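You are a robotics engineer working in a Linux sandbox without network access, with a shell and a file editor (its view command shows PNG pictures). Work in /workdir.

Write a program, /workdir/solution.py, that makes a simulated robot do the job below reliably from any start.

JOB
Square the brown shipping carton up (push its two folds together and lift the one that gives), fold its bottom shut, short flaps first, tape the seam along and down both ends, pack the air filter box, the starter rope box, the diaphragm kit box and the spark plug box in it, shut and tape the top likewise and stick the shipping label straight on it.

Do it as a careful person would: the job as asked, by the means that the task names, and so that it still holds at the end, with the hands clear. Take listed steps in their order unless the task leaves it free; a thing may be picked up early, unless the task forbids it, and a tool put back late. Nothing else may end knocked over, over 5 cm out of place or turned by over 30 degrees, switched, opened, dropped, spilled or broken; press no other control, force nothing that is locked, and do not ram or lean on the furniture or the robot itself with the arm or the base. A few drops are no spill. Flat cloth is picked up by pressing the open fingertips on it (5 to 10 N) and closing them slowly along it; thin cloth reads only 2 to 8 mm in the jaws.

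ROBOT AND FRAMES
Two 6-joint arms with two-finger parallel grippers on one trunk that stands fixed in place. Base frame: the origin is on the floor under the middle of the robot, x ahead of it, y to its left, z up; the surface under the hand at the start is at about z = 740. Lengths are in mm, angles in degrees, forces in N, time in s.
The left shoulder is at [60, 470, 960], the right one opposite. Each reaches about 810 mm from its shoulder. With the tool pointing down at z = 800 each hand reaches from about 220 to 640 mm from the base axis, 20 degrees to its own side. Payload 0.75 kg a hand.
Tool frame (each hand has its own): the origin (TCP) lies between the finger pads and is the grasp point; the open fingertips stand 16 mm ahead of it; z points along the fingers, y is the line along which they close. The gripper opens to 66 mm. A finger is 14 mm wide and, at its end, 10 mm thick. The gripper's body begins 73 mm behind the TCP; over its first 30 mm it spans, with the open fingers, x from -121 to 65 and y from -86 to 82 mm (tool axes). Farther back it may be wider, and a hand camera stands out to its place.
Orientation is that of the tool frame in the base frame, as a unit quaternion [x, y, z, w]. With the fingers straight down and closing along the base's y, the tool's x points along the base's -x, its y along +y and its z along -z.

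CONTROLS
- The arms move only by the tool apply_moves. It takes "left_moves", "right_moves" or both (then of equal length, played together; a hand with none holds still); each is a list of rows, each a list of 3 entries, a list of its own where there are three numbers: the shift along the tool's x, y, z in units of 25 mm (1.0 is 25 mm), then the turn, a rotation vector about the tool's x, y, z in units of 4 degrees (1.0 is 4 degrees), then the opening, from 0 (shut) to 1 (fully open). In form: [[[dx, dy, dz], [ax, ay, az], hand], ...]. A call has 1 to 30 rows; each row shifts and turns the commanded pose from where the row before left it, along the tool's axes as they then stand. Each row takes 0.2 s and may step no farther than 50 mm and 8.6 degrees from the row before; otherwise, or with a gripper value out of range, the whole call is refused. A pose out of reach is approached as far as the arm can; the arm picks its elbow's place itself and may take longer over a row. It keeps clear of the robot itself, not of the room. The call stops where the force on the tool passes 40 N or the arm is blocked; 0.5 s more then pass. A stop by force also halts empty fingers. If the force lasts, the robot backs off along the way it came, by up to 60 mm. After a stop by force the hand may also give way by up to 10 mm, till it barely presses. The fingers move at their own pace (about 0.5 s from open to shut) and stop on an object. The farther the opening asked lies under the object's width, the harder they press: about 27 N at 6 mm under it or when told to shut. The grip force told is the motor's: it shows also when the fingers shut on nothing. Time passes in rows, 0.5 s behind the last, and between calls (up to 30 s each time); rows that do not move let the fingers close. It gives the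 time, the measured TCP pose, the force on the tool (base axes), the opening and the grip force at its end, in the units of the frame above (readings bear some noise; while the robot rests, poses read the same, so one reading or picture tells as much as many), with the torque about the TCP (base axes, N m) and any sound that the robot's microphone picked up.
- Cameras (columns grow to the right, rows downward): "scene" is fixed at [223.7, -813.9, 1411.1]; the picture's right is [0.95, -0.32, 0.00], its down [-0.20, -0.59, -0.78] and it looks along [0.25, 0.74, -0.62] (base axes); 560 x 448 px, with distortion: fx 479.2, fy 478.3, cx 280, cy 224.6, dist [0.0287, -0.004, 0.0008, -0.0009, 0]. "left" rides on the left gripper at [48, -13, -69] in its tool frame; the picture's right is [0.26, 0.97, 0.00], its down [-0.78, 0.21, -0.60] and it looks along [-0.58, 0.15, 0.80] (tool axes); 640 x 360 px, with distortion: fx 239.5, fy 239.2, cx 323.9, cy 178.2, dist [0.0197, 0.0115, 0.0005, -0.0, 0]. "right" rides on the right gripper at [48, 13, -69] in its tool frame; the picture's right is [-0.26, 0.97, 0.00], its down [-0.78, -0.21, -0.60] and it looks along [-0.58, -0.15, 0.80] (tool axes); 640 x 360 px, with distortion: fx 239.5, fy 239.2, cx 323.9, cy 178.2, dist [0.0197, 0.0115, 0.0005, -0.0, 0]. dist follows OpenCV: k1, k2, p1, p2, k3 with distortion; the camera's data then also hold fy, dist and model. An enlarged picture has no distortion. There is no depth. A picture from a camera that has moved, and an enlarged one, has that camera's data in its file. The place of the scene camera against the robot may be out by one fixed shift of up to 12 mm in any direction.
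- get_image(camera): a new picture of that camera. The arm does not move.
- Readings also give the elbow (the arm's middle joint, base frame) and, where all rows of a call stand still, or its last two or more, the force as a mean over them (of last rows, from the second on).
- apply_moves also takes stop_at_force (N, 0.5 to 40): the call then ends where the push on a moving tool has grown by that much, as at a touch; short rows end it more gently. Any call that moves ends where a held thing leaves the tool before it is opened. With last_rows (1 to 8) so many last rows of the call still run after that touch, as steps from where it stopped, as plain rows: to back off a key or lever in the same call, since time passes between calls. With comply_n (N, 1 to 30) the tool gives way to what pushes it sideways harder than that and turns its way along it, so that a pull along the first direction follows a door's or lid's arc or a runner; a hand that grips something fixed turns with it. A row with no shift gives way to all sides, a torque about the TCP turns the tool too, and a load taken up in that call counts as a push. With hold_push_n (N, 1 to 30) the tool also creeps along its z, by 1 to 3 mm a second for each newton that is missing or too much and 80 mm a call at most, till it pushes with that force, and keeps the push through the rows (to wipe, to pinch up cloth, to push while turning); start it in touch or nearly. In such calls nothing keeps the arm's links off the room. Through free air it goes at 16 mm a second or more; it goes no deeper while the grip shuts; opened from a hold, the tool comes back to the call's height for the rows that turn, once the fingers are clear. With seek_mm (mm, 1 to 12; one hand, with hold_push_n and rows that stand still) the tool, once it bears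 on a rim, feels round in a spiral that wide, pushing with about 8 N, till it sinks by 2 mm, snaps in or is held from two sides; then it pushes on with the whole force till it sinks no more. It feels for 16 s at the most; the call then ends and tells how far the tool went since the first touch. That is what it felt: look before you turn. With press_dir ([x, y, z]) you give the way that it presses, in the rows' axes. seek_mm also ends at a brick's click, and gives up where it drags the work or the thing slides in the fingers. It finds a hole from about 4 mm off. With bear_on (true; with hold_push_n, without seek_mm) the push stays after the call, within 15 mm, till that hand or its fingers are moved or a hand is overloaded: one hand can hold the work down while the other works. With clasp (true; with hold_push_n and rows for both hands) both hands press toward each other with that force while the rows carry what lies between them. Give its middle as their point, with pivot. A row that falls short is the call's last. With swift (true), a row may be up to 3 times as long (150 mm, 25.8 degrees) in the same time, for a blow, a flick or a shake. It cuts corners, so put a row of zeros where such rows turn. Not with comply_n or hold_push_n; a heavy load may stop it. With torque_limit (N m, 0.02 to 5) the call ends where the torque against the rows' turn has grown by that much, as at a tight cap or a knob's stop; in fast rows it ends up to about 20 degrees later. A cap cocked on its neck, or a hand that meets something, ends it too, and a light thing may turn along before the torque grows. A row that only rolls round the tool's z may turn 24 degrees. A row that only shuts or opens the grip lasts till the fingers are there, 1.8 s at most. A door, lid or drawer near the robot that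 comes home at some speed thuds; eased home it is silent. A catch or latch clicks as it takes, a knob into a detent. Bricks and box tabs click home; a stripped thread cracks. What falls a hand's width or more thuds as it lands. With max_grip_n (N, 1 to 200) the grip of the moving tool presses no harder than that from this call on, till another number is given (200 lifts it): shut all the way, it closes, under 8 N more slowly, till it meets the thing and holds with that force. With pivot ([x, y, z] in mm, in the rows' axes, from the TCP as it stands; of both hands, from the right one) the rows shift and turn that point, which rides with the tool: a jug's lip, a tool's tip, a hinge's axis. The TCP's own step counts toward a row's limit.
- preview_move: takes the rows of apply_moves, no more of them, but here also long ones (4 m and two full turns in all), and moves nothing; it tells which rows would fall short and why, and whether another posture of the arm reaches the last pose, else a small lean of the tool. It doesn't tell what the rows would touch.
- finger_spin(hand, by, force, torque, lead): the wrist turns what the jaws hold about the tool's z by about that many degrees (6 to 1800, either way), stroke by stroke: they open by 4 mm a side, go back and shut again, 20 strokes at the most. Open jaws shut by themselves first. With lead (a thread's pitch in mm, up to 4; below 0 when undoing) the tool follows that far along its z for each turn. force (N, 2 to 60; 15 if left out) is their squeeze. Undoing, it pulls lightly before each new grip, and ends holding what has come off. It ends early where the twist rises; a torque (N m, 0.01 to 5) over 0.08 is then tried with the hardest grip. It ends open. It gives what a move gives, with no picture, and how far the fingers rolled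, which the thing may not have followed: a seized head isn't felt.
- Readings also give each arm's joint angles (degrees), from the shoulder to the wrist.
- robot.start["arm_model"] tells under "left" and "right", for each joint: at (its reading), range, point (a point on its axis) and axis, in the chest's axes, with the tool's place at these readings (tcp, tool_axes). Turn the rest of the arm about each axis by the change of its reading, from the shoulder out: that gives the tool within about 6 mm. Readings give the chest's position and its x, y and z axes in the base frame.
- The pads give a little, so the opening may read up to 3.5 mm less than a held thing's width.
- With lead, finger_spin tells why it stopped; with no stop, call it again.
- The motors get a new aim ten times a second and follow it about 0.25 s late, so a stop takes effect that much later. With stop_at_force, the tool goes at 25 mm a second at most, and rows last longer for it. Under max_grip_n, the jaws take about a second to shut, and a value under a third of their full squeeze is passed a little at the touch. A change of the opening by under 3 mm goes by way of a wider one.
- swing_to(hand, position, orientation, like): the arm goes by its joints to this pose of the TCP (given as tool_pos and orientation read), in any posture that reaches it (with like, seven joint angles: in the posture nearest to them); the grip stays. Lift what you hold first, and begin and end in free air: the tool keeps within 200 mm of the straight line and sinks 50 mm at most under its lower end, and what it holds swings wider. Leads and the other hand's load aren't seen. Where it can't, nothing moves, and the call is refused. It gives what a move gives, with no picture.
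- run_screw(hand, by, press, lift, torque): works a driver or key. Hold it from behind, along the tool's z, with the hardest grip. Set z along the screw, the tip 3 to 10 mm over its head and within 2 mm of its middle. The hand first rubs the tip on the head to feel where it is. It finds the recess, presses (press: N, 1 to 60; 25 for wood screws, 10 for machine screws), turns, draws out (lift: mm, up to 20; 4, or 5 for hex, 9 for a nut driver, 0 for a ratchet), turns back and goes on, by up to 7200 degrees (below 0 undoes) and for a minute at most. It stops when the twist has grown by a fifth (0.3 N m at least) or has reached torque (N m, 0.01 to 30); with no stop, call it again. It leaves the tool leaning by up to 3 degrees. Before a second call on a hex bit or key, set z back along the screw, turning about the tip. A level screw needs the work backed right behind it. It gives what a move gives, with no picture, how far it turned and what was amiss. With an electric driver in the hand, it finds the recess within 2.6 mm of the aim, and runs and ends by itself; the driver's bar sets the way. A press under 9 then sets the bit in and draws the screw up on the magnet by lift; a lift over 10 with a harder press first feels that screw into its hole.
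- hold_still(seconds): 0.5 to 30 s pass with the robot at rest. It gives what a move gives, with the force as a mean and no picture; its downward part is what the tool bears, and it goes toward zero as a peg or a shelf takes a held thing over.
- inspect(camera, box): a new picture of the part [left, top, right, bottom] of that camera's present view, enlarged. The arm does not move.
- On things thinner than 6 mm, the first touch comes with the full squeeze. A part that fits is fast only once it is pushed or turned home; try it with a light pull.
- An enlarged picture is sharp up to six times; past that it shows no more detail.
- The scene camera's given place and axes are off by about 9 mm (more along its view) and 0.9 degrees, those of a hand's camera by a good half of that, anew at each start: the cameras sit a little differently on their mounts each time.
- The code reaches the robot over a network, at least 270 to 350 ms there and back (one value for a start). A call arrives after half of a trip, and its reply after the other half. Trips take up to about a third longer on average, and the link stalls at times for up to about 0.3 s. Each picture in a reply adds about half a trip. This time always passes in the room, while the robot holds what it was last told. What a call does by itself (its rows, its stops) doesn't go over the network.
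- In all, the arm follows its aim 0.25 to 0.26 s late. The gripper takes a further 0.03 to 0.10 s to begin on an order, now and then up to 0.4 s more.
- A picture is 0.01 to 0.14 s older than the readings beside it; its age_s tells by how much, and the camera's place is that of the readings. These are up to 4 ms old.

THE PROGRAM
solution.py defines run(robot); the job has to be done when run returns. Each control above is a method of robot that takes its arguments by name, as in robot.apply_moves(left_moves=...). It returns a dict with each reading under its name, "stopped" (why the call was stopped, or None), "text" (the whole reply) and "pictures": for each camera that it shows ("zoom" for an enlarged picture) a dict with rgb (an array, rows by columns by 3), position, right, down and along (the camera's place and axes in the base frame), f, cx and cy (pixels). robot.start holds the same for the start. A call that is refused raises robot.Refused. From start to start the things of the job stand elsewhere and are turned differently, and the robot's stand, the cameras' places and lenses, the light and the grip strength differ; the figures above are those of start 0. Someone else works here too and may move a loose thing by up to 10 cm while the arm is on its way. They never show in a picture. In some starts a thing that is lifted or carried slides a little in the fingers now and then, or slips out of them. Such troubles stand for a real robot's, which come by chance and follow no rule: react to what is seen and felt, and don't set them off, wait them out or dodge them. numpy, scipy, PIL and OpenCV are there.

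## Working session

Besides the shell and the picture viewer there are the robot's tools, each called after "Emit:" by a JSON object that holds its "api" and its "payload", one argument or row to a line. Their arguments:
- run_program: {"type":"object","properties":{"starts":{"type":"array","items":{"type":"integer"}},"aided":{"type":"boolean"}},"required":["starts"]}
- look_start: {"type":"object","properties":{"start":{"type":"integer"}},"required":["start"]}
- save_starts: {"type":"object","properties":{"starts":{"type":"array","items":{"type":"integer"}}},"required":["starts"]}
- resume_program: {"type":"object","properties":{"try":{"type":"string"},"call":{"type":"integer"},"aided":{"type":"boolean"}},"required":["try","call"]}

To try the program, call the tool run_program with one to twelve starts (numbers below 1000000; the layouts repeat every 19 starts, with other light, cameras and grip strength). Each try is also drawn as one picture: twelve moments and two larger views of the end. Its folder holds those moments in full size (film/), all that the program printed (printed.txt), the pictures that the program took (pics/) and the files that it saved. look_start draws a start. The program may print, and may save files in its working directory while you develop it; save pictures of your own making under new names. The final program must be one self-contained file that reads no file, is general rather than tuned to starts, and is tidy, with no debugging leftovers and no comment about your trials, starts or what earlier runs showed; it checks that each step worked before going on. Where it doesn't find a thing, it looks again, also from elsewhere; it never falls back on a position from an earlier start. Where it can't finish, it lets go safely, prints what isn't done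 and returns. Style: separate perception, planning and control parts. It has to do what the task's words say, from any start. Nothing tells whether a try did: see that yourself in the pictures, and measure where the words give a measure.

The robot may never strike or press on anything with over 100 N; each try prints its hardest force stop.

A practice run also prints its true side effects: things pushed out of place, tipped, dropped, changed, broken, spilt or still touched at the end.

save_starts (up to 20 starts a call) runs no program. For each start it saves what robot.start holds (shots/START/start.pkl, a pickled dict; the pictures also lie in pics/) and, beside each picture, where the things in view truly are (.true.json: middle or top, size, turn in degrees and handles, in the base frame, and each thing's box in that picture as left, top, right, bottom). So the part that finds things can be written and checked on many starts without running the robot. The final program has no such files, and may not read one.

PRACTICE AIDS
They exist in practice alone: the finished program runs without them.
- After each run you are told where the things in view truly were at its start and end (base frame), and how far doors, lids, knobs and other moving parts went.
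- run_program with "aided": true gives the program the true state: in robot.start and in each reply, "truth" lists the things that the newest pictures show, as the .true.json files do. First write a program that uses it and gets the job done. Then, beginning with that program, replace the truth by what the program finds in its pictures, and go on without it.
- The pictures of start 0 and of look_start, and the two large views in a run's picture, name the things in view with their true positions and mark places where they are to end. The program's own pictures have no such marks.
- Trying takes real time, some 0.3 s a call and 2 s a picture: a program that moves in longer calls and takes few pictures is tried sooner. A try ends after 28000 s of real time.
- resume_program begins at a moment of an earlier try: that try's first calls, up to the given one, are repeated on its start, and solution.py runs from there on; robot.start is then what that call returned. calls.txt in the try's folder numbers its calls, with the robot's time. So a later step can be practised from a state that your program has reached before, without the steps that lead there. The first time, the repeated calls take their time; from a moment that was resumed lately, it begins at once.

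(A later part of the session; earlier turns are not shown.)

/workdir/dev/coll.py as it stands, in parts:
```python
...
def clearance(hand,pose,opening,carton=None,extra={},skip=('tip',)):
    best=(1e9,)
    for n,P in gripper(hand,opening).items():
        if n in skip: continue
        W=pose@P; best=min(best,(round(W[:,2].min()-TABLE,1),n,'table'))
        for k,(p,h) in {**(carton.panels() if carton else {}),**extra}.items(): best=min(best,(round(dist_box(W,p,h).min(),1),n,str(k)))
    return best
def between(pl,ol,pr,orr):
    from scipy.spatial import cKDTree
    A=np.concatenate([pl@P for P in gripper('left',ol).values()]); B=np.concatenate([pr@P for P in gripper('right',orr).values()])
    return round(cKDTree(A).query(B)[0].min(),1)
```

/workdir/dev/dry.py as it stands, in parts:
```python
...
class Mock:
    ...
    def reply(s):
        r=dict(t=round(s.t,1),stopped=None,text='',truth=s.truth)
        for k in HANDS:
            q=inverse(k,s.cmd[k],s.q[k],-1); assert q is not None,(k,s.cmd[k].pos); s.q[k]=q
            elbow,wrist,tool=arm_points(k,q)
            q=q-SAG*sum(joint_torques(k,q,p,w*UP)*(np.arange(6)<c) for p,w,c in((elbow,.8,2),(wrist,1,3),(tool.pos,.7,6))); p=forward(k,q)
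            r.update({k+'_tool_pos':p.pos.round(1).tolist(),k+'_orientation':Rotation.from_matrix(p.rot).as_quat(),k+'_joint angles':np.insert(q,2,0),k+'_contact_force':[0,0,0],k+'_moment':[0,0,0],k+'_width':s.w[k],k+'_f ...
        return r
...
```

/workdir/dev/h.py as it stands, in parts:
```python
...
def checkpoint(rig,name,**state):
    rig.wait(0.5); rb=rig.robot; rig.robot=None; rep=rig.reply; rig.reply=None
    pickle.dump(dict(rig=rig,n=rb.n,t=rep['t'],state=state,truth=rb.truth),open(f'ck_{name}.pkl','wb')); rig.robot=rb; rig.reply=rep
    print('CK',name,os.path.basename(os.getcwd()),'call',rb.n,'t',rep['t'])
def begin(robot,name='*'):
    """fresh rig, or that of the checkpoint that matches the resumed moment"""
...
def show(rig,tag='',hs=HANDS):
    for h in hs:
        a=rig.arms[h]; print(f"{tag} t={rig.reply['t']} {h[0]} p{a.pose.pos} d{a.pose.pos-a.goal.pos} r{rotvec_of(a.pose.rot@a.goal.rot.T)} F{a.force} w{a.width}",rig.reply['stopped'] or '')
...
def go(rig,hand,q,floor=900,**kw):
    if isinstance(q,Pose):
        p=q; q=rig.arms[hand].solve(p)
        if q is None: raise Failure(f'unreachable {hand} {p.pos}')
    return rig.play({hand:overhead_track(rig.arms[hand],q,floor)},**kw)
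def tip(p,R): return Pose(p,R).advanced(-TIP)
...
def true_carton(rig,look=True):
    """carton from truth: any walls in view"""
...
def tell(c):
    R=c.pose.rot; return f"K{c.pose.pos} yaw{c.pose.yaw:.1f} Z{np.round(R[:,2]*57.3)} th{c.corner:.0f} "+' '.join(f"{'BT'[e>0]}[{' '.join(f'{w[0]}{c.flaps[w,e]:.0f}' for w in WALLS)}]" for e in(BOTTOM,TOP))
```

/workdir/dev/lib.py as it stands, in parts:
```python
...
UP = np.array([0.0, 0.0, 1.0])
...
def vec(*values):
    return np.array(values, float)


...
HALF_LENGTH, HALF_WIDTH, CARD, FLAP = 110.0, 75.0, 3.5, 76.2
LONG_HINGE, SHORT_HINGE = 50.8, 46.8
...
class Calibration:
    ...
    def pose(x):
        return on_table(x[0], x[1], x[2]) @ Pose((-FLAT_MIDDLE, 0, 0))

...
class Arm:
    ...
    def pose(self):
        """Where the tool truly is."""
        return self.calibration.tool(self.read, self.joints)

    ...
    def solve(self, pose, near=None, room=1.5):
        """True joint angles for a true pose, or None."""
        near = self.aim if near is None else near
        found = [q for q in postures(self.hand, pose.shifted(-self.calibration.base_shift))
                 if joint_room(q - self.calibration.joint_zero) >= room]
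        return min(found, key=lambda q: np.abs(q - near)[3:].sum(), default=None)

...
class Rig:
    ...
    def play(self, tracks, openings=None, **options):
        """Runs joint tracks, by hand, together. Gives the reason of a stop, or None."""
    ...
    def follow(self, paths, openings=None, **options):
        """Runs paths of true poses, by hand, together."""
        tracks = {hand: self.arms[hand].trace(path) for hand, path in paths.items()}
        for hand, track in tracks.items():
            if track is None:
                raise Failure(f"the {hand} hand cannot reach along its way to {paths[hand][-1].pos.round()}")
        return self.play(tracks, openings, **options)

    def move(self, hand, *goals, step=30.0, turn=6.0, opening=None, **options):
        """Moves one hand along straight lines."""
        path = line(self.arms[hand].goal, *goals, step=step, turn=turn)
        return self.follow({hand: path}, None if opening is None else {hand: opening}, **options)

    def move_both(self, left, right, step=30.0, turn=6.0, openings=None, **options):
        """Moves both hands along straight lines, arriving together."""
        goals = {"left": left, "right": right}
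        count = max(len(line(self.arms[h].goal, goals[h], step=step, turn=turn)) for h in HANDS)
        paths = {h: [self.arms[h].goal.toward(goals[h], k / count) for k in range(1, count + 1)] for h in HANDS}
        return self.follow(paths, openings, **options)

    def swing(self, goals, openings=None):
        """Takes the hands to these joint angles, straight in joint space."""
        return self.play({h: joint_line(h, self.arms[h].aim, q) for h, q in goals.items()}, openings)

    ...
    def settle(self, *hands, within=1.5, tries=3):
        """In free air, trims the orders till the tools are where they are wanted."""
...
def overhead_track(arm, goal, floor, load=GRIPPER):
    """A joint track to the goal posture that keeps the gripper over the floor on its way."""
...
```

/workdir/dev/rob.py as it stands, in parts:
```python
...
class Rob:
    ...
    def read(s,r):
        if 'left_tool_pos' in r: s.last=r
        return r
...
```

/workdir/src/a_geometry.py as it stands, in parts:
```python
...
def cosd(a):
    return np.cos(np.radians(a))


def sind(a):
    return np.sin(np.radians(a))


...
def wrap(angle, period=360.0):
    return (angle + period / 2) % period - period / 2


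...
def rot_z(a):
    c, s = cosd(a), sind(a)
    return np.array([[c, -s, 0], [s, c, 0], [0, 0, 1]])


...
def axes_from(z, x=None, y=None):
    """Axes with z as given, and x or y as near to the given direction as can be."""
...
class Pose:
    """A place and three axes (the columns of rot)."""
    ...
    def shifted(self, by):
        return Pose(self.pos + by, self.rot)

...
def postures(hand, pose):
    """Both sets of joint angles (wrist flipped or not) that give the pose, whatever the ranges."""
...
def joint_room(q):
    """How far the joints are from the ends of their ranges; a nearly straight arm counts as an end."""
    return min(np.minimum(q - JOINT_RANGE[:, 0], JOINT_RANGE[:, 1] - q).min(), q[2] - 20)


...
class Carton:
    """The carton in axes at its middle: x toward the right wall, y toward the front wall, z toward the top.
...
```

```bash
cd /workdir; cat src/b_camera.py; cat runs/028_start14/solution.py; cat runs/030_start14/printed.txt | cut -c1-300
```

```text
# ======================================================================================
# Perception: cameras and their calibration
# ======================================================================================

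class View:
    """One picture with its camera; the camera's axes are right, down and along."""

    def __init__(self, picture):
        self.rgb = np.asarray(picture["rgb"])
        u, _, vt = np.linalg.svd(np.column_stack([picture[k] for k in ("right", "down", "along")]))
        self.pose = self.told = Pose(picture["position"], u @ vt)
        self.focal = vec(picture["f"], picture.get("fy", picture["f"]))
        self.centre = vec(picture["cx"], picture["cy"]) - 0.5
        self.dist = np.array(picture.get("dist", np.zeros(5)), float)
        self.smooth = cv2.GaussianBlur(self.rgb.astype(np.float32), (0, 0), 0.6)
        self.size = vec(self.rgb.shape[1], self.rgb.shape[0])

    def project(self, points, pose=None):
        pose = pose or self.pose
        local = (np.asarray(points, float) - pose.pos) @ pose.rot
        depth = np.maximum(local[..., 2], 1.0)
        x, y = local[..., 0] / depth, local[..., 1] / depth
        k1, k2, p1, p2 = self.dist[:4]
        r2 = np.minimum(x * x + y * y, 4.0)
        radial = 1 + k1 * r2 + k2 * r2 * r2
        x, y = x * radial + 2 * p1 * x * y + p2 * (r2 + 2 * x * x), y * radial + p1 * (r2 + 2 * y * y) + 2 * p2 * x * y
        return np.stack([x, y], -1) * self.focal + self.centre

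    def rays(self, pixels, pose=None):
        """Directions of sight through the pixels."""
        flat = (np.asarray(pixels, float).reshape(-1, 1, 2) - self.centre) / self.focal
        flat = cv2.undistortPoints(flat, np.eye(3), self.dist).reshape(-1, 2)
        return np.c_[flat, np.ones(len(flat))] @ (pose or self.pose).rot.T

    def on_level(self, pixels, z, pose=None):
        """Where the pixels lie if they are at height z."""
        pose = pose or self.pose
        rays = self.rays(pixels, pose)
        return pose.pos + rays * ((z - pose.pos[2]) / np.minimum(rays[:, 2:], -1e-3))

    def shows(self, pixels, border=3):
        return ((pixels >= border) & (pixels < self.size - 1 - border)).all(-1)


def sample(image, pixels):
    """The image's values at these (column, row) places."""
    if image.ndim == 3:
        return np.stack([sample(image[..., k], pixels) for k in range(image.shape[2])], -1)
    return map_coordinates(image, [pixels[..., 1], pixels[..., 0]], order=1, mode="nearest")


def grown(mask, by):
    """The mask grown by so many pixels, or shrunk if that is negative."""
    kernel = cv2.getStructuringElement(cv2.MORPH_ELLIPSE, (2 * abs(by) + 1,) * 2)
    return (cv2.dilate if by > 0 else cv2.erode)(mask.astype(np.uint8), kernel) > 0


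def blobs(mask, least):
    """The connected parts of a mask that have at least so many pixels, largest first."""
    count, labels, stats, _ = cv2.connectedComponentsWithStats(mask.astype(np.uint8), connectivity=4)
    order = sorted(range(1, count), key=lambda k: -stats[k, cv2.CC_STAT_AREA])
    return [labels == k for k in order if stats[k, cv2.CC_STAT_AREA] >= least]


def outline_of(mask):
    contours, _ = cv2.findContours(mask.astype(np.uint8), cv2.RETR_EXTERNAL, cv2.CHAIN_APPROX_NONE)
    return np.concatenate(contours).reshape(-1, 2).astype(float)


def pixels_of(mask):
    return np.argwhere(mask)[:, ::-1].astype(float)


def softened(residuals, scale):
    """Residuals whose squares make the Cauchy loss, so that stray ones count little."""
    return np.sign(residuals) * np.sqrt(np.log1p((residuals / scale) ** 2))


def robot_mask(view):
    """The robot's own parts, which are dark and grey."""
    top, low = view.smooth.max(2), view.smooth.min(2)
    return grown(grown((top < 85) & (top - low < 8 + 0.12 * top), -3), 3)


def card_mask(view):
    red, green, blue = np.moveaxis(view.smooth, 2, 0)
    return (red > 1.07 * green) & (red < 1.55 * green) & (green > 1.1 * blue) & (green < 2.1 * blue) & (red > 45)


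class Calibration:
    """How an arm and its camera truly lie against their readings."""

    SPREAD = vec(1, 0.6, 0.4, 3, 1.5, 3, 5, 5, 5, 0.5, 0.5, 0.5, 2.5, 2.5, 1)

    def __init__(self, hand, values=np.zeros(15)):
        self.hand, self.values = hand, np.array(values)
        self.joint_zero, self.base_shift = self.values[:6], self.values[12:]
        self.mount_shift, self.mount_turn = self.values[6:9], rot_of(self.values[9:12])

    def tool(self, read, q):
        """The tool's true pose, from its read pose and joint angles."""
        slip = forward(self.hand, q + self.joint_zero) @ forward(self.hand, q).inv()
        return (slip @ read).shifted(self.base_shift)

    def camera(self, told, read, q):
        mount = read.inv() @ told
        return self.tool(read, q) @ Pose(mount.pos + self.mount_shift, self.mount_turn @ mount.rot)


# The flat carton, in axes at the middle of its lower long wall: x toward the fold that
# rises, y toward the top flaps.
FLAT_LEFT, FLAT_RIGHT, FLAT_HALF_WIDTH, FLAT_TOP = -110.5, 260.5, 127.0, 12.3
FLAT_MIDDLE = (FLAT_LEFT + FLAT_RIGHT) / 2


def flat_edges(spacing=7.0):
    """Points on the flat carton's outline, with their outward directions and the layer they are on."""
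    def slope(x):
        return 6.9 + (x + 110) * 0.036

    edges = [((-111, -44, 6.9), (-111, 44, 6.9), (-1, 0, 0), 0), ((261, -47, FLAT_TOP), (261, 47, FLAT_TOP), (1, 0, 0), 0)]
    for s in (1, -1):
        edges += [((-104, 127 * s, 3), (34, 127 * s, 3), (0, s, 0), 1),
                  ((-104, 123.2 * s, slope(-104)), (34, 123.2 * s, slope(34)), (0, s, 0), 2),
                  ((46, 127 * s, FLAT_TOP), (254, 127 * s, FLAT_TOP), (0, s, 0), 0),
                  ((-108, 54 * s, 6.9), (-108, 120 * s, 6.9), (-1, 0, 0), 0),
                  ((258, 54 * s, FLAT_TOP), (258, 124 * s, FLAT_TOP), (1, 0, 0), 0)]
    rows = [np.r_[point, out, layer] for a, b, out, layer in edges
            for point in np.linspace(a, b, int(np.linalg.norm(np.subtract(a, b)) / spacing) + 1)]
    rows = np.array(rows)
    return rows[:, :3], rows[:, 3:6], rows[:, 6]


def flat_blob(view, near=None):
    """The flat carton's pixels: the card-coloured patch of the right size on the table."""
    best, best_area = None, 25e3
    for blob in blobs(grown(grown(card_mask(view), 2), -4), 1500):
        points = view.on_level(outline_of(blob), TABLE + 10)[:, :2].astype(np.float32)
        middle, sides, _ = cv2.minAreaRect(points)
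        area = cv2.contourArea(cv2.convexHull(points))
        off = np.hypot(*np.subtract(middle, (400, -70) if near is None else near[:2]))
        if off < 260 and max(sides) < 480 and min(sides) < 350 and area > best_area:
            best, best_area = grown(blob, 2), area
    return best


def flat_rim(view, blob):
    """The blob's outline where it is the carton's own, not a finger's or the picture's."""
    rim = outline_of(blob)[::3]
    return rim[view.shows(rim) & (sample(grown(robot_mask(view), 6).astype(np.float32), rim) == 0)]


def off_flat_outline(points, flat):
    local = np.abs((flat.inv() @ points)[:, :2] - (FLAT_MIDDLE, 0)) - ((FLAT_RIGHT - FLAT_LEFT) / 2 - 2, FLAT_HALF_WIDTH)
    return np.linalg.norm(np.maximum(local, 0), axis=1) + np.minimum(local.max(1), 0)


def find_flat(view):
    """The flat carton's pose from one picture, or None. Its slots tell which end is which."""
    blob = flat_blob(view)
    if blob is None:
        return None
    points = view.on_level(flat_rim(view, blob), TABLE + 10)
    middle = view.on_level(pixels_of(blob)[::7], TABLE + 10).mean(0)

    def pose(x):
        return on_table(x[0], x[1], x[2]) @ Pose((-FLAT_MIDDLE, 0, 0))

    fits = [least_squares(lambda x: softened(off_flat_outline(points, pose(x)), 12), (middle[0], middle[1], yaw))
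            for yaw in range(-180, 0, 30)]
    x = min(fits, key=lambda fit: fit.cost).x
    own = robot_mask(view).astype(np.float32)

    def slot_depth(flat):
        grid = np.array([[(40 + dx, s * y, 11) for dx in np.arange(-30, 31)] for s in (1, -1) for y in range(65, 115, 6)])
        pixels = view.project(flat @ grid)
        red = sample(view.smooth[..., 0], pixels)
        clear = (sample(own, pixels).max(1) == 0) & view.shows(pixels).all(1)
        return np.median((np.median(red, 1) - red.min(1))[clear]) if clear.any() else 25.0

    return max((pose(x), pose(x + (0, 0, 180))), key=slot_depth)


def card_edges(view, camera, points, outward, reach):
    """Near each outline point, where bright card ends: the pixels, their normals, and which were found."""
    pixels = view.project(points, camera)
    along = view.project(points + np.cross(outward, UP), camera) - pixels
    normal = np.c_[along[:, 1], -along[:, 0]] / np.linalg.norm(along, axis=1)[:, None]
    normal *= np.sign(((view.project(points + outward, camera) - pixels) * normal).sum(1))[:, None]
    steps = np.arange(-reach, reach + 0.01, 0.25)
    probes, out = pixels[:, None] + steps[:, None] * normal[:, None], normal[:, None]
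    red, card = view.smooth[..., 0], card_mask(view).astype(np.float32)
    drop = sample(red, probes - 0.8 * out) - sample(red, probes + 0.8 * out)
    drop *= (sample(card, probes - 2.5 * out) > 0.5) & (sample(card, probes + 8 * out) < 0.5)
    peak = drop.argmax(1)
    weight = np.maximum(drop - 0.6 * drop.max(1, keepdims=True), 0) * (np.abs(steps - steps[peak, None]) <= 1.5)
    found = pixels + normal * ((weight @ steps) / (weight.sum(1) + 1e-6))[:, None]
    good = (drop.max(1) > 15) & (peak > 0) & (peak < len(steps) - 1) & view.shows(found)
    return found, normal, good & (sample(grown(robot_mask(view), 5).astype(np.float32), found) == 0)


def flat_matches(view, camera, flat, reach):
    """Outline points (in the carton's axes) that this picture shows, with their pixels and normals."""
    points, outward, layer = flat_edges()
    lower, upper = (view.project(flat @ points[layer == k], camera) for k in (1, 2))
    out = view.project(flat @ (points + outward)[layer == 2], camera) - upper
    use = layer == 0
    use[layer == 1] = ((lower - upper) * out).sum(1) > 0
    use[layer == 2] = ~use[layer == 1]
    found, normal, good = card_edges(view, camera, flat @ points[use], outward[use] @ flat.rot.T, reach)
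    return points[use][good], found[good], normal[good]


def calibrate(views, flat):
    """Both arms' calibrations and the flat carton's pose, fitted to the hands' pictures of it.

    Also gives, for each picture, the part of its outline points that the fit meets within a pixel.
    """
    rims = [(view, flat_blob(view, flat @ (FLAT_MIDDLE, 0, 0))) for view in views]
    rims = [(view, flat_rim(view, blob)) for view, blob in rims if blob is not None]
    start = np.r_[np.zeros(30), flat.pos[:2], flat.yaw]
    spread = np.r_[Calibration.SPREAD, Calibration.SPREAD, 100, 100, 30]

    def unpack(x):
        arms = {hand: Calibration(hand, x[15 * k:15 * k + 15]) for k, hand in enumerate(HANDS)}
        return arms, on_table(*x[30:])

    def camera(arms, view):
        return arms[view.hand].camera(view.told, view.read, view.joints)

    def rough(x, scale):
        arms, flat = unpack(x)
        off = [off_flat_outline(view.on_level(rim[::2], TABLE + 10, camera(arms, view)), flat) for view, rim in rims]
        return np.r_[0.3 * softened(np.concatenate(off), scale), (x - start) / spread]

    def misses(x, matches):
        arms, flat = unpack(x)
        return [((view.project(flat @ points, camera(arms, view)) - found) * normal).sum(1)
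                for view, (points, found, normal) in zip(views, matches)]

    def fine(x, matches, scale):
        return np.r_[0.5 * softened(np.concatenate(misses(x, matches)), scale), (x - start) / spread]

    x = start
    for scale in (20, 5):
        x = least_squares(rough, x, args=(scale,), x_scale=spread, max_nfev=8).x
    for reach, scale in ((7, 1.5), (3, 0.5), (2, 0.4)):
        arms, flat = unpack(x)
        matches = [flat_matches(view, camera(arms, view), flat, reach) for view in views]
        x = least_squares(fine, x, args=(matches, scale), x_scale=spread, max_nfev=6).x
    return (*unpack(x), [float((np.abs(miss) < 1).sum()) / len(flat_edges()[0]) for miss in misses(x, matches)])
import sys; sys.path.insert(0,'/workdir/dev')
from h import *
def run(robot):
    rig,st=begin(robot,'sq'); F=st['flat']; OP=45
    F=on_table(413,52,-90)
    E,U,T=vec(0,OP/2,TIP),vec(0,-OP/2-6,TIP),vec(0,0,TIP)
    def onwall(s,th,r,off): return vec(s*110+r*cosd(th)+s*off*sind(th),0,3.5+r*sind(th)-s*off*cosd(th))
    def L(th,back=0):
        p=np.interp(th,(0,16,55,135),(68,64,35,26)); R=axes_from((cosd(p),0,-sind(p)),x=(0,-1,0))
        return F@Pose(onwall(-1,th,np.interp(th,(55,135),(58,70)),3.5+back),R)@Pose(-U)
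    def R(th,back=0,lean=25):
        lean=np.interp(th,(16,70),(lean,70)); Q=axes_from((-sind(lean),0,-cosd(lean)),x=(1,0,0))
        r=np.interp(th,(0,20,50),(152,152,138)); off=np.interp(th,(0,20,50,90,120),(2,4,7,5.5,4.5))
        return F@tip(onwall(1,th,r,off+back),Q)
    def squeeze(th,f,dl=0,dr=0):
        d=F.rot@unit((220+150*cosd(th),0,150*sind(th))); rig.left.push=(E if th<=55 else U,f*d*(1,1,0)-dl*UP); rig.right.push=(T,-f*d-dr*UP)
    def both(ths,back=0):
        rig.follow({'left':[L(t,back) for t in ths],'right':[R(t,back) for t in ths]})
    rig.look('scene'); both([73])
    for dwell in (0,5,20):
        squeeze(125,4); both(list(range(75,126,5))); 
        if dwell: rig.wait(dwell)
        print(dwell,rig.left.force,rig.right.force,angles(rig)[:6],angles(rig)[-24:])
        rig.left.push=rig.right.push=None
        both(list(range(123,94,-3))); rig.follow({'left':[L(95,b) for b in np.arange(1,16)],'right':[R(95,b) for b in np.arange(1,16)*3]}); c=true_carton(rig); print('rest',tell(c))
        rig.wait(10); c=true_carton(rig); print('rest',tell(c))
        if dwell<20: F=on_table(413,rig.robot.truth['carton']['centre'][1],-90); both([80],3)
    checkpoint(rig,'sq2',flat=F)
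    # flip
    def clasp(hand,K,back=0,at=35):
        s=SIDE[hand]; return K@tip((-s*(113.5+back),-at,0),axes_from((s,0,0),x=(0,1,0)))
    K=c.pose
    rig.move_both(clasp('left',K,25),clasp('right',K,25),openings={'left':40,'right':40}); rig.settle(*HANDS)
    rig.move_both(clasp('left',K,2),clasp('right',K,2),step=10)
    def press(K,f):
        for h in HANDS: rig.arms[h].push=(T,SIDE[h]*f*K.rot[:,0])
    press(K,12); rig.move_both(clasp('left',K),clasp('right',K)); print('clasp',tell(true_carton(rig)),rig.left.force,rig.right.force)
    G=Pose((420,10,740+127+2),rot_z(-90)@rot_x(180))
    path=line(K,K.shifted(UP*85),G.shifted(UP*30),G.shifted(UP*8),step=20,turn=6)
    rig.follow({h:[clasp(h,k) for k in path] for h in HANDS}); print('air',tell(true_carton(rig)),rig.left.force,rig.right.force); show(rig)
    rig.move_both(clasp('left',G),clasp('right',G),step=4); print('down',tell(true_carton(rig)))
    press(G,0); rig.move_both(clasp('left',G,3),clasp('right',G,3)); rig.left.push=rig.right.push=None
    rig.move_both(clasp('left',G,30),clasp('right',G,30),step=10); print('free',tell(true_carton(rig)))
    checkpoint(rig,'up',flat=F)
resumed 029_start14/ck_shorts.pkl
None None K[419.5  17.5 866.3] yaw-91.2 Z[  0.   0. -57.] th88 B[l126 r127 f1 b0] T[l0 r-0 f-0 b-0] [-0.2 -5.6  2.3] [0.2 4.7 2.1]
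rest K[428.3  18.5 866.3] yaw-91.5 Z[ -0.   0. -57.] th88 B[l76 r73 f1 b0] T[l0 r-0 f-0 b-0]
None None K[420.5  18.5 866.3] yaw-91.7 Z[  0.  -0. -57.] th87 B[l133 r134 f1 b0] T[l0 r-0 f-0 b-0] [ 4.8 -9.5 -0.8] [ 6.6 11.9  0.1]
rest K[429.5  18.8 866.3] yaw-91.7 Z[  0.   0. -57.] th88 B[l81 r78 f1 b0] T[l0 r-0 f-0 b2]
CK shorts2 030_start14 call 195 t 399.4
None K[433.4  10.8 866.5] yaw-94.5 Z[  0.   0. -57.] th89 B[l77 r78 f10 b11] T[l0 r-0 f-0 b1] [-7.5  4.   1.7] [13.9  7.4 -0.2]
None K[434.7   6.6 866.4] yaw-95.7 Z[ -0.  -0. -57.] th90 B[l78 r78 f13 b13] T[l0 r-0 f-0 b1] [-11.3   5.8   4.2] [15.9  6.2  1.1]
None K[435.5   2.1 866.4] yaw-95.9 Z[  0.   0. -57.] th90 B[l78 r78 f14 b14] T[l0 r-0 f-0 b1] [-14.    7.7   8.5] [17.1  5.1  2.5]
```

View /workdir/runs/030_start14/film.png

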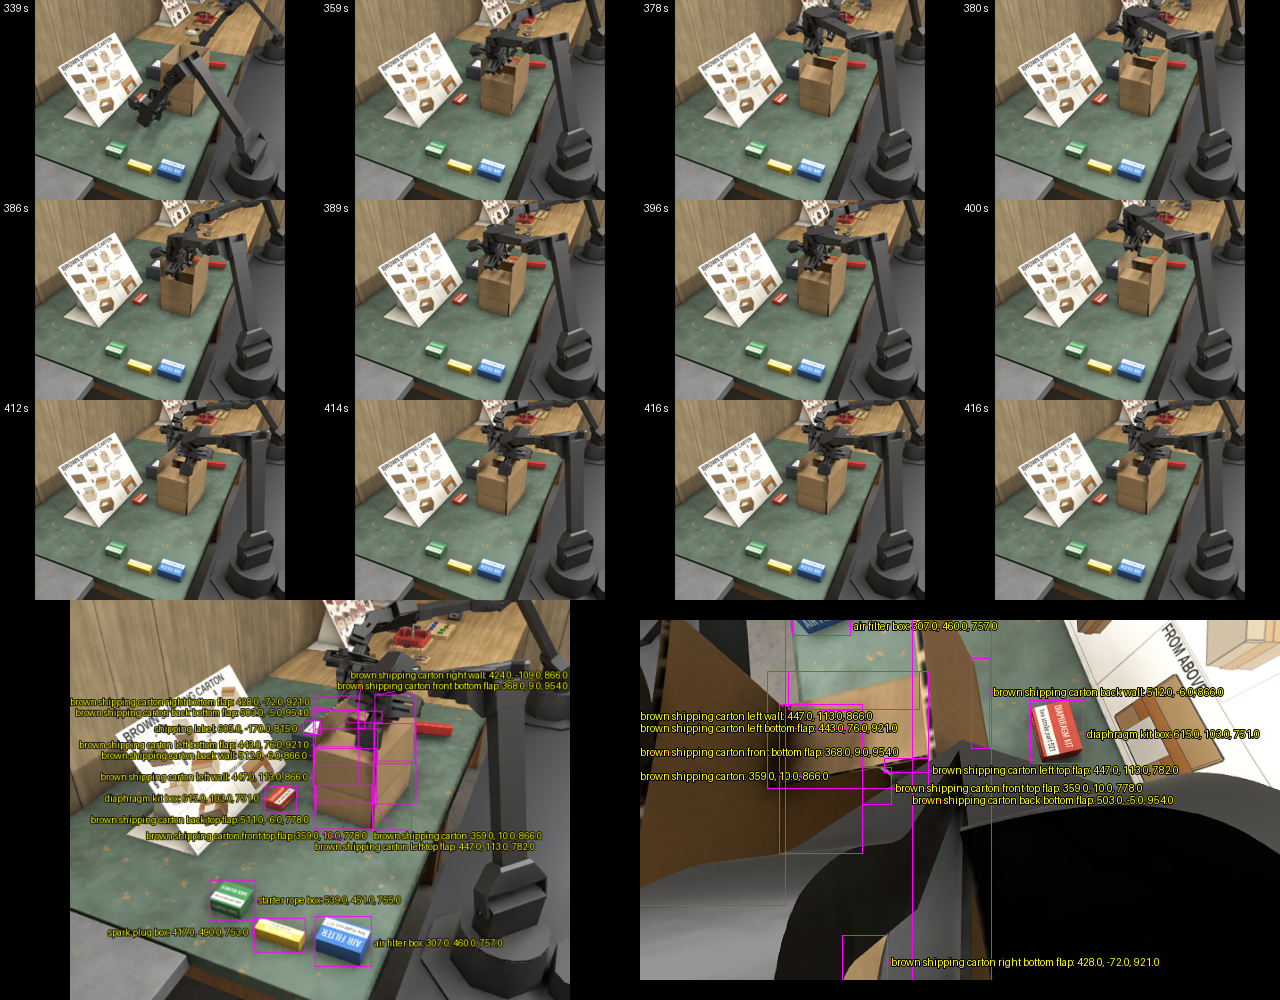

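```bash
cd /workdir; cat > dev/flaps.py <<'EOF'
from h import *
X,Y=vec(1,0,0),vec(0,1,0)
def standing(c):
    """frame in the carton's middle: x to the right, y away, z up"""
    yaw=wrap(c.pose.yaw+90,180)-90
    return Pose(c.pose.pos,rot_z(yaw))
def on_flap(out,a,r,off=CARD/2,side=0):
    short=abs(out[0])>0
    d,z=(HALF_LENGTH+CARD/2,SHORT_HINGE) if short else (HALF_WIDTH+CARD/2,LONG_HINGE)
    return out*(d-r*sind(a)+off*cosd(a))+UP*(z+r*cosd(a)+off*sind(a))+side*(Y if short else X)
def leaning(way,lean,x): return axes_from(way*sind(lean)-UP*cosd(lean),x=x)
def Lshort(a,up=0):
    R=axes_from(-UP,x=-Y)
    return tip(on_flap(-X,a,np.interp(a,(0,60,90),(60,62,66)),side=34)+X*34+up*UP,R)
def Lhold(depth): return tip(vec(0,34,SHORT_HINGE-depth),axes_from(-UP,x=-Y))
def Rshort(a,up=0):
    return tip(on_flap(X,a,np.interp(a,(0,45,100),(62,58,46)),4,side=-10)+up*UP,leaning(-X,45,-X))
def Rlong(a,up=0,lean=55,az=0,at=0):
    way=rot_z(az)@Y
    return tip(on_flap(-Y,a,np.interp(a,(0,30,60,90),(66,60,52,46)),4,side=at)+up*UP,leaning(way,lean,way))
def Llong(a,up=0,lean=35,at=-55):
    return tip(on_flap(Y,a,np.interp(a,(0,45,90),(58,52,42)),np.interp(a,(0,90),(2,4)),side=at)-Y*np.interp(a,(0,90),(33,35))+up*UP,leaning(X,lean,X))
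EOF
cd dev; cat > /tmp/t.py <<'EOF'
from flaps import *
import coll
S=Pose((420,14,866.4),rot_z(-90))
def C(l=0,r=0,n=0,f=0): return Carton(S,90,{('left',1):l,('right',1):r,('back',1):n,('front',1):f})
def q(h,p): 
    return [np.round(x).astype(int).tolist() for x in postures(h,S@p) if joint_room(x)>0]
for a in(-10,30,60,90,100):
    c=C(a,a); print(a,q('left',Lshort(a)),q('right',Rshort(a)),coll.clearance('left',S@Lshort(a),66,c),coll.clearance('right',S@Rshort(a),0,c),coll.between(S@Lshort(a),66,S@Rshort(a),0))
print(coll.between(S@Lhold(14),66,S@Rshort(100),0))
for az in (0,25):
  for a in(-10,20,35,45,60,90):
    c=C(100,100,a); p=Rlong(a,az=az); print(a,q('right',p),coll.clearance('left',S@Lhold(14),66,c),coll.clearance('right',S@p,40,c),coll.between(S@Lhold(14),66,S@p,40))
for a in(-10,20,45,60,90):
    c=C(90,90,90,a); p=Llong(a); print(a,q('left',p),coll.clearance('left',S@p,66,c),coll.between(S@p,66,S@Rlong(90),40),coll.between(S@p,66,S@Rlong(90,at=40),40))
EOF
PYTHONPATH=. python3 /tmp/t.py
```

```text
Traceback (most recent call last):
  File "/tmp/t.py", line 1, in <module>
    from flaps import *
  File "/workdir/dev/flaps.py", line 1, in <module>
    from h import *
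  File "/workdir/dev/h.py", line 5, in <module>
    import lib
  File "/workdir/dev/lib.py", line 9, in <module>
    import cv2
ModuleNotFoundError: No module named 'cv2'
```

```bash
cd /workdir/dev; echo $PYTHONPATH; cp /tmp/t.py t.py; python3 t.py
```

```text
-10 [[43, 41, 42, 0, 97, 43]] [[30, 13, 99, 49, 53, 95], [30, 13, 99, -131, -53, -85]] (np.float64(-0.4), 'finger', "('left', 1)") (np.float64(1.8), 'finger', "('right', 1)") 146.3
30 [] [[35, 18, 93, 48, 51, 99], [35, 18, 93, -132, -51, -81]] (np.float64(5.1), 'finger', "('left', 1)") (np.float64(11.4), 'finger', "('right', 1)") 64.2
60 [] [[37, 21, 92, 50, 47, 98], [37, 21, 92, -130, -47, -82]] (np.float64(9.9), 'finger', "('left', 1)") (np.float64(11.4), 'finger', "('right', 1)") 21.2
90 [] [[37, 24, 94, 53, 45, 94], [37, 24, 94, -127, -45, -86]] (np.float64(12.0), 'finger', "('front', 1)") (np.float64(3.7), 'rail', "('back', 1)") 5.3
100 [] [[37, 24, 95, 54, 44, 92], [37, 24, 95, -126, -44, -88]] (np.float64(10.5), 'finger', "('left', 1)") (np.float64(1.5), 'finger', "('right', 1)") 8.4
2.0
-10 [[79, 31, 75, -58, 72, -83], [79, 31, 75, 122, -72, 97]] (np.float64(8.4), 'finger', "('left', 1)") (np.float64(6.4), 'finger', "('back', 1)") 55.9
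20 [[76, 32, 73, -58, 69, -85], [76, 32, 73, 122, -69, 95]] (np.float64(8.4), 'finger', "('left', 1)") (np.float64(11.4), 'finger', "('back', 1)") 23.0
35 [[74, 34, 73, -58, 68, -85], [74, 34, 73, 122, -68, 95]] (np.float64(0.7), 'cam', "('back', 1)") (np.float64(14.2), 'finger', "('back', 1)") 14.0
45 [[74, 34, 73, -59, 67, -84], [74, 34, 73, 121, -67, 96]] (np.float64(8.4), 'finger', "('left', 1)") (np.float64(12.4), 'finger', "('back', 1)") 12.6
60 [[73, 36, 74, -59, 65, -83], [73, 36, 74, 121, -65, 97]] (np.float64(8.4), 'finger', "('left', 1)") (np.float64(9.2), 'finger', "('back', 1)") 14.0
90 [[73, 38, 75, -61, 63, -80], [73, 38, 75, 119, -63, 100]] (np.float64(8.4), 'finger', "('left', 1)") (np.float64(1.5), 'finger', "('back', 1)") 24.4
-10 [[75, 18, 96, -64, 45, -90], [75, 18, 96, 116, -45, 90]] (np.float64(8.4), 'finger', "('left', 1)") (np.float64(-1.3), 'finger', "('back', 1)") 45.6
20 [[71, 20, 94, -63, 41, -93], [71, 20, 94, 117, -41, 87]] (np.float64(8.4), 'finger', "('left', 1)") (np.float64(0.2), 'finger', "('back', 1)") 12.7
35 [[69, 21, 93, -64, 39, -92], [69, 21, 93, 116, -39, 88]] (np.float64(0.7), 'cam', "('back', 1)") (np.float64(3.1), 'finger', "('back', 1)") 4.0
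45 [[69, 22, 93, -66, 38, -91], [69, 22, 93, 114, -38, 89]] (np.float64(8.4), 'finger', "('left', 1)") (np.float64(2.8), 'finger', "('back', 1)") 1.6
60 [[68, 24, 94, -68, 37, -89], [68, 24, 94, 112, -37, 91]] (np.float64(8.4), 'finger', "('left', 1)") (np.float64(2.4), 'finger', "('back', 1)") 5.7
90 [[68, 27, 95, -73, 35, -83], [68, 27, 95, 107, -35, 97]] (np.float64(8.4), 'finger', "('left', 1)") (np.float64(1.5), 'finger', "('back', 1)") 15.1
-10 [[34, 30, 67, 32, 65, 115], [34, 30, 67, -148, -65, -65]] (np.float64(-1.7), 'finger', "('front', 1)") 69.2 88.2
20 [[36, 25, 76, 32, 61, 114], [36, 25, 76, -148, -61, -66]] (np.float64(1.8), 'finger', "('front', 1)") 42.7 67.6
45 [[37, 23, 83, 33, 57, 113], [37, 23, 83, -147, -57, -67]] (np.float64(3.7), 'finger', "('front', 1)") 23.7 52.8
60 [[37, 23, 85, 34, 54, 111], [37, 23, 85, -146, -54, -69]] (np.float64(4.8), 'finger', "('front', 1)") 19.7 45.2
90 [[38, 24, 88, 36, 51, 109], [38, 24, 88, -144, -51, -71]] (np.float64(6.7), 'finger', "('back', 1)") 20.0 42.9
```

```bash
cd /workdir/dev; python3 - <<'EOF'
s=open('flaps.py').read()
a=s.index('def Lshort'); b=s.index('def Rlong')
s=s[:a]+'''HOLD=leaning(X,16,-Y)
def Lshort(a,up=0):
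    return tip(on_flap(-X,a,np.interp(a,(0,60,90),(60,62,66)),side=34)+HOLD[:,1]*np.sign(HOLD[0,1])*34+up*UP,HOLD)
def Lhold(depth): return tip(vec(7,34,SHORT_HINGE-depth),HOLD)
def Rshort(a,up=0):
    return tip(on_flap(X,a,np.interp(a,(0,45,100),(62,58,48)),4,side=-10)+up*UP,leaning(-X,42,-X))
'''+s[b:]
open('flaps.py','w').write(s)
EOF
sed -i 's/Lhold(14)/Lhold(16)/g; s/for az in (0,25)/for az in (0,)/' t.py; python3 t.py | sed 's/np.float64//g'; grep -n "def gun_pose" -A8 ../runs/02[0-4]*/solution.py | head -30; cat ../runs/023*/solution.py
```

```text
-10 [[38, 29, 62, 13, 80, 37], [38, 29, 62, -167, -80, -143]] [[31, 14, 97, 45, 54, 99], [31, 14, 97, -135, -54, -81]] ((0.3), 'finger', "('left', 1)") ((1.2), 'finger', "('right', 1)") 169.9
30 [[41, 36, 51, 12, 83, 41], [41, 36, 51, -168, -83, -139]] [[36, 18, 91, 44, 52, 104], [36, 18, 91, -136, -52, -76]] ((7.9), 'finger', "('left', 1)") ((10.8), 'finger', "('right', 1)") 88.3
60 [[43, 41, 47, 12, 82, 43], [43, 41, 47, -168, -82, -137]] [[38, 22, 90, 45, 49, 103], [38, 22, 90, -135, -49, -77]] ((11.4), 'finger', "('left', 1)") ((12.0), 'finger', "('right', 1)") 45.7
90 [[44, 44, 47, 12, 78, 43], [44, 44, 47, -168, -78, -137]] [[38, 24, 92, 47, 46, 100], [38, 24, 92, -133, -46, -80]] ((9.4), 'finger', "('left', 1)") ((1.6), 'rail', "('back', 1)") 28.2
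100 [[44, 44, 50, 12, 76, 42], [44, 44, 50, -168, -76, -138]] [[38, 25, 93, 48, 45, 98], [38, 25, 93, -132, -45, -82]] ((7.3), 'finger', "('left', 1)") ((-0.4), 'rail', "('back', 1)") 30.0
11.5
-10 [[79, 31, 75, -58, 72, -83], [79, 31, 75, 122, -72, 97]] ((-1.4), 'finger', "('left', 1)") ((6.4), 'finger', "('back', 1)") 55.9
20 [[76, 32, 73, -58, 69, -85], [76, 32, 73, 122, -69, 95]] ((-1.4), 'finger', "('left', 1)") ((11.4), 'finger', "('back', 1)") 23.1
35 [[74, 34, 73, -58, 68, -85], [74, 34, 73, 122, -68, 95]] ((-1.4), 'finger', "('left', 1)") ((14.2), 'finger', "('back', 1)") 10.8
45 [[74, 34, 73, -59, 67, -84], [74, 34, 73, 121, -67, 96]] ((-1.4), 'finger', "('left', 1)") ((12.4), 'finger', "('back', 1)") 9.2
60 [[73, 36, 74, -59, 65, -83], [73, 36, 74, 121, -65, 97]] ((-1.4), 'finger', "('left', 1)") ((9.2), 'finger', "('back', 1)") 10.5
90 [[73, 38, 75, -61, 63, -80], [73, 38, 75, 119, -63, 100]] ((-1.4), 'finger', "('left', 1)") ((1.5), 'finger', "('back', 1)") 21.1
-10 [[34, 30, 67, 32, 65, 115], [34, 30, 67, -148, -65, -65]] ((-1.7), 'finger', "('front', 1)") 69.2 88.2
20 [[36, 25, 76, 32, 61, 114], [36, 25, 76, -148, -61, -66]] ((1.8), 'finger', "('front', 1)") 42.7 67.6
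45 [[37, 23, 83, 33, 57, 113], [37, 23, 83, -147, -57, -67]] ((3.7), 'finger', "('front', 1)") 23.7 52.8
60 [[37, 23, 85, 34, 54, 111], [37, 23, 85, -146, -54, -69]] ((4.8), 'finger', "('front', 1)") 19.7 45.2
90 [[38, 24, 88, 36, 51, 109], [38, 24, 88, -144, -51, -71]] ((6.7), 'finger', "('back', 1)") 20.0 42.9
import sys; sys.path.insert(0,'/workdir/dev')
from h import *
def run(robot):
    rig,st=begin(robot,'near'); F=st['flat']
    def P(x,z,lean,s):  # fingertip at carton (x,0,z), leaning outward on side s (+1 right)
        R=axes_from((-s*sind(lean),0,-cosd(lean)),x=(s,0,0))
        return F@tip((x,0,z),R)
    def squeeze(th,f):
        d=F.rot@unit((220+150*cosd(th),0,150*sind(th))); rig.left.push=(vec(0,0,TIP),f*d*(1,1,0)); rig.right.push=(vec(0,0,TIP),-f*d)
    rig.look('scene')
    for f in (10,22):
        squeeze(0,f); rig.play({h:[rig.arms[h].aim]*2 for h in HANDS})
    def W(s,th,r,off,lean): return P(s*110+r*cosd(th)+s*off*sind(th),3.5+r*sind(th)-s*off*cosd(th),lean,s)
    def A(th): return P(110+150*cosd(th)+5,2+150*sind(th),30+max(0,th-16)*.7,1)
    for th,f in ((8,22),(16,14),(30,8),(45,5),(60,4)):
        squeeze(th,f); rig.move_both(rig.left.goal,A(th),step=10)
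    print(th,rig.right.force,angles(rig))
    rig.left.push=rig.right.push=None
    rig.move_both(P(-116,6,42,-1),A(66),step=10); rig.move('right',A(74),A(82),step=15); print('82',angles(rig))
    rig.move('right',A(74),A(66),A(58),A(52),step=15); print('52',angles(rig))
    rig.move('left',P(-125,25,45,-1),W(-1,52,55,20,68),step=15); print('left off',angles(rig))
    rig.move('right',W(1,50,140,12,70),step=10); print('right off',angles(rig)); rig.look('scene')
    checkpoint(rig,'half',flat=F)
    def both(ths,lo=6,ro=6):
        rig.follow({'left':[W(-1,t,55,lo,68) for t in ths],'right':[W(1,t,140,ro,70) for t in ths]})
        tips=[F.inv()@(rig.arms[h].pose@vec(0,0,TIP)) for h in HANDS]
        print(ths[-1],tips,rig.left.force,rig.right.force,angles(rig))
    both([50]); both([55,60,65,70]); both([75,80,85,90]); both([95,100,105]); both([110,115,120]); rig.look('scene')
    both([115,110,105,100,95,90,85]); both([85],25,25); rig.look('scene'); print(angles(rig))
    checkpoint(rig,'sq',flat=F)
```

```bash
cd /workdir; sed -i 's/(62,58,48)),4,side=-10)+up\*UP,leaning(-X,42,-X))/(62,56,42)),4,side=-5)+up*UP,leaning(-X,46,-X))/' dev/flaps.py
cat > solution.py <<'EOF'
import sys; sys.path.insert(0,'/workdir/dev')
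from flaps import *
def run(robot):
    rig,st=begin(robot,'up'); F=st['flat']
    def see(tag):
        c=true_carton(rig); print(tag,tell(c),rig.left.force,rig.right.force,rig.reply['stopped'] or ''); return standing(c)
    S=see('start')
    def mv(h,*ps,**k): return rig.move(h,*[S@p for p in ps],**k)
    def arc(h,f,angs,**k): return rig.follow({h:[S@f(a,**k) for a in angs]})
    near={'left':vec(40,30,60,10,80,40),'right':vec(31,14,97,45,54,99)}
    rig.play({h:overhead_track(rig.arms[h],rig.arms[h].solve(S@f(-15,35),near[h]),1020) for h,f in(('left',Lshort),('right',Rshort))},{'left':66,'right':0})
    rig.settle(*HANDS); rig.move_both(S@Lshort(-15),S@Rshort(-15),step=15)
    rig.follow({'left':[S@Lshort(a) for a in range(-5,106,10)],'right':[S@Rshort(a) for a in range(-5,106,10)]}); see('shorts')
    mv('left',Lhold(16),step=5); see('hold')
    mv('right',Rshort(105,20).shifted(X*20),Rshort(100,70).shifted(X*110),step=15); S2=see('right off')
    go(rig,'right',rig.right.solve(S@Rlong(-20).shifted(-Y*15),vec(79,31,75,-58,72,-83)),floor=975,openings={'right':36}) if 0 else None
    q=rig.right.solve(S@Rlong(-15).shifted(vec(90,-70,10)),vec(79,31,75,-58,72,-83))
    mv('right',Rshort(100,90).shifted(vec(130,-60,0))); rig.swing({'right':q},{'right':36}); mv('right',Rlong(-15).shifted(-Y*30),Rlong(-15)); rig.settle('right'); see('ready')
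    checkpoint(rig,'hold',flat=F,S=S)
    for angs in((-8,0,8,15),(22,30),(38,45),(55,65),(75,85,90)):
        arc('right',Rlong,angs); see(f'near {angs[-1]}')
    rig.right.push=(vec(0,0,TIP),-6*UP); arc('right',Rlong,[90]); see('pressed')
    mv('left',Lhold(-20),Lhold(-70).shifted(-X*40),Lhold(-100).shifted(-X*90),step=15); S=see('left off')
    q=rig.left.solve(S@Llong(-15,50),vec(34,30,67,32,65,115)); rig.swing({'left':q}); rig.settle('left'); mv('left',Llong(-15),step=15); see('ready')
    for angs in((-8,0,8,15),(22,30,38,45),(55,65,75,85,90)):
        arc('left',Llong,angs); see(f'far {angs[-1]}')
    rig.left.push=(vec(0,0,TIP),-10*UP); arc('left',Llong,[90]); see('pressed')
    rig.right.push=None; mv('right',Rlong(90,10),Rlong(90,60).shifted(-Y*50),step=15); see('right off'); show(rig)
    checkpoint(rig,'shut',flat=F,S=S)
EOF
cd dev; python3 dry.py 028_start14 up | cut -c1-150 | tail -3
```

```text
 t=402.0 r p[ 323.4   15.6 1004.2] d[-2.5 -0.1 13.5] r[ 1.5 -0.1 -0.1] F[0. 0. 0.] w36.0 
CK shut 000_start14 call 208 t 402.5
dry ok, t 62 call 156
```

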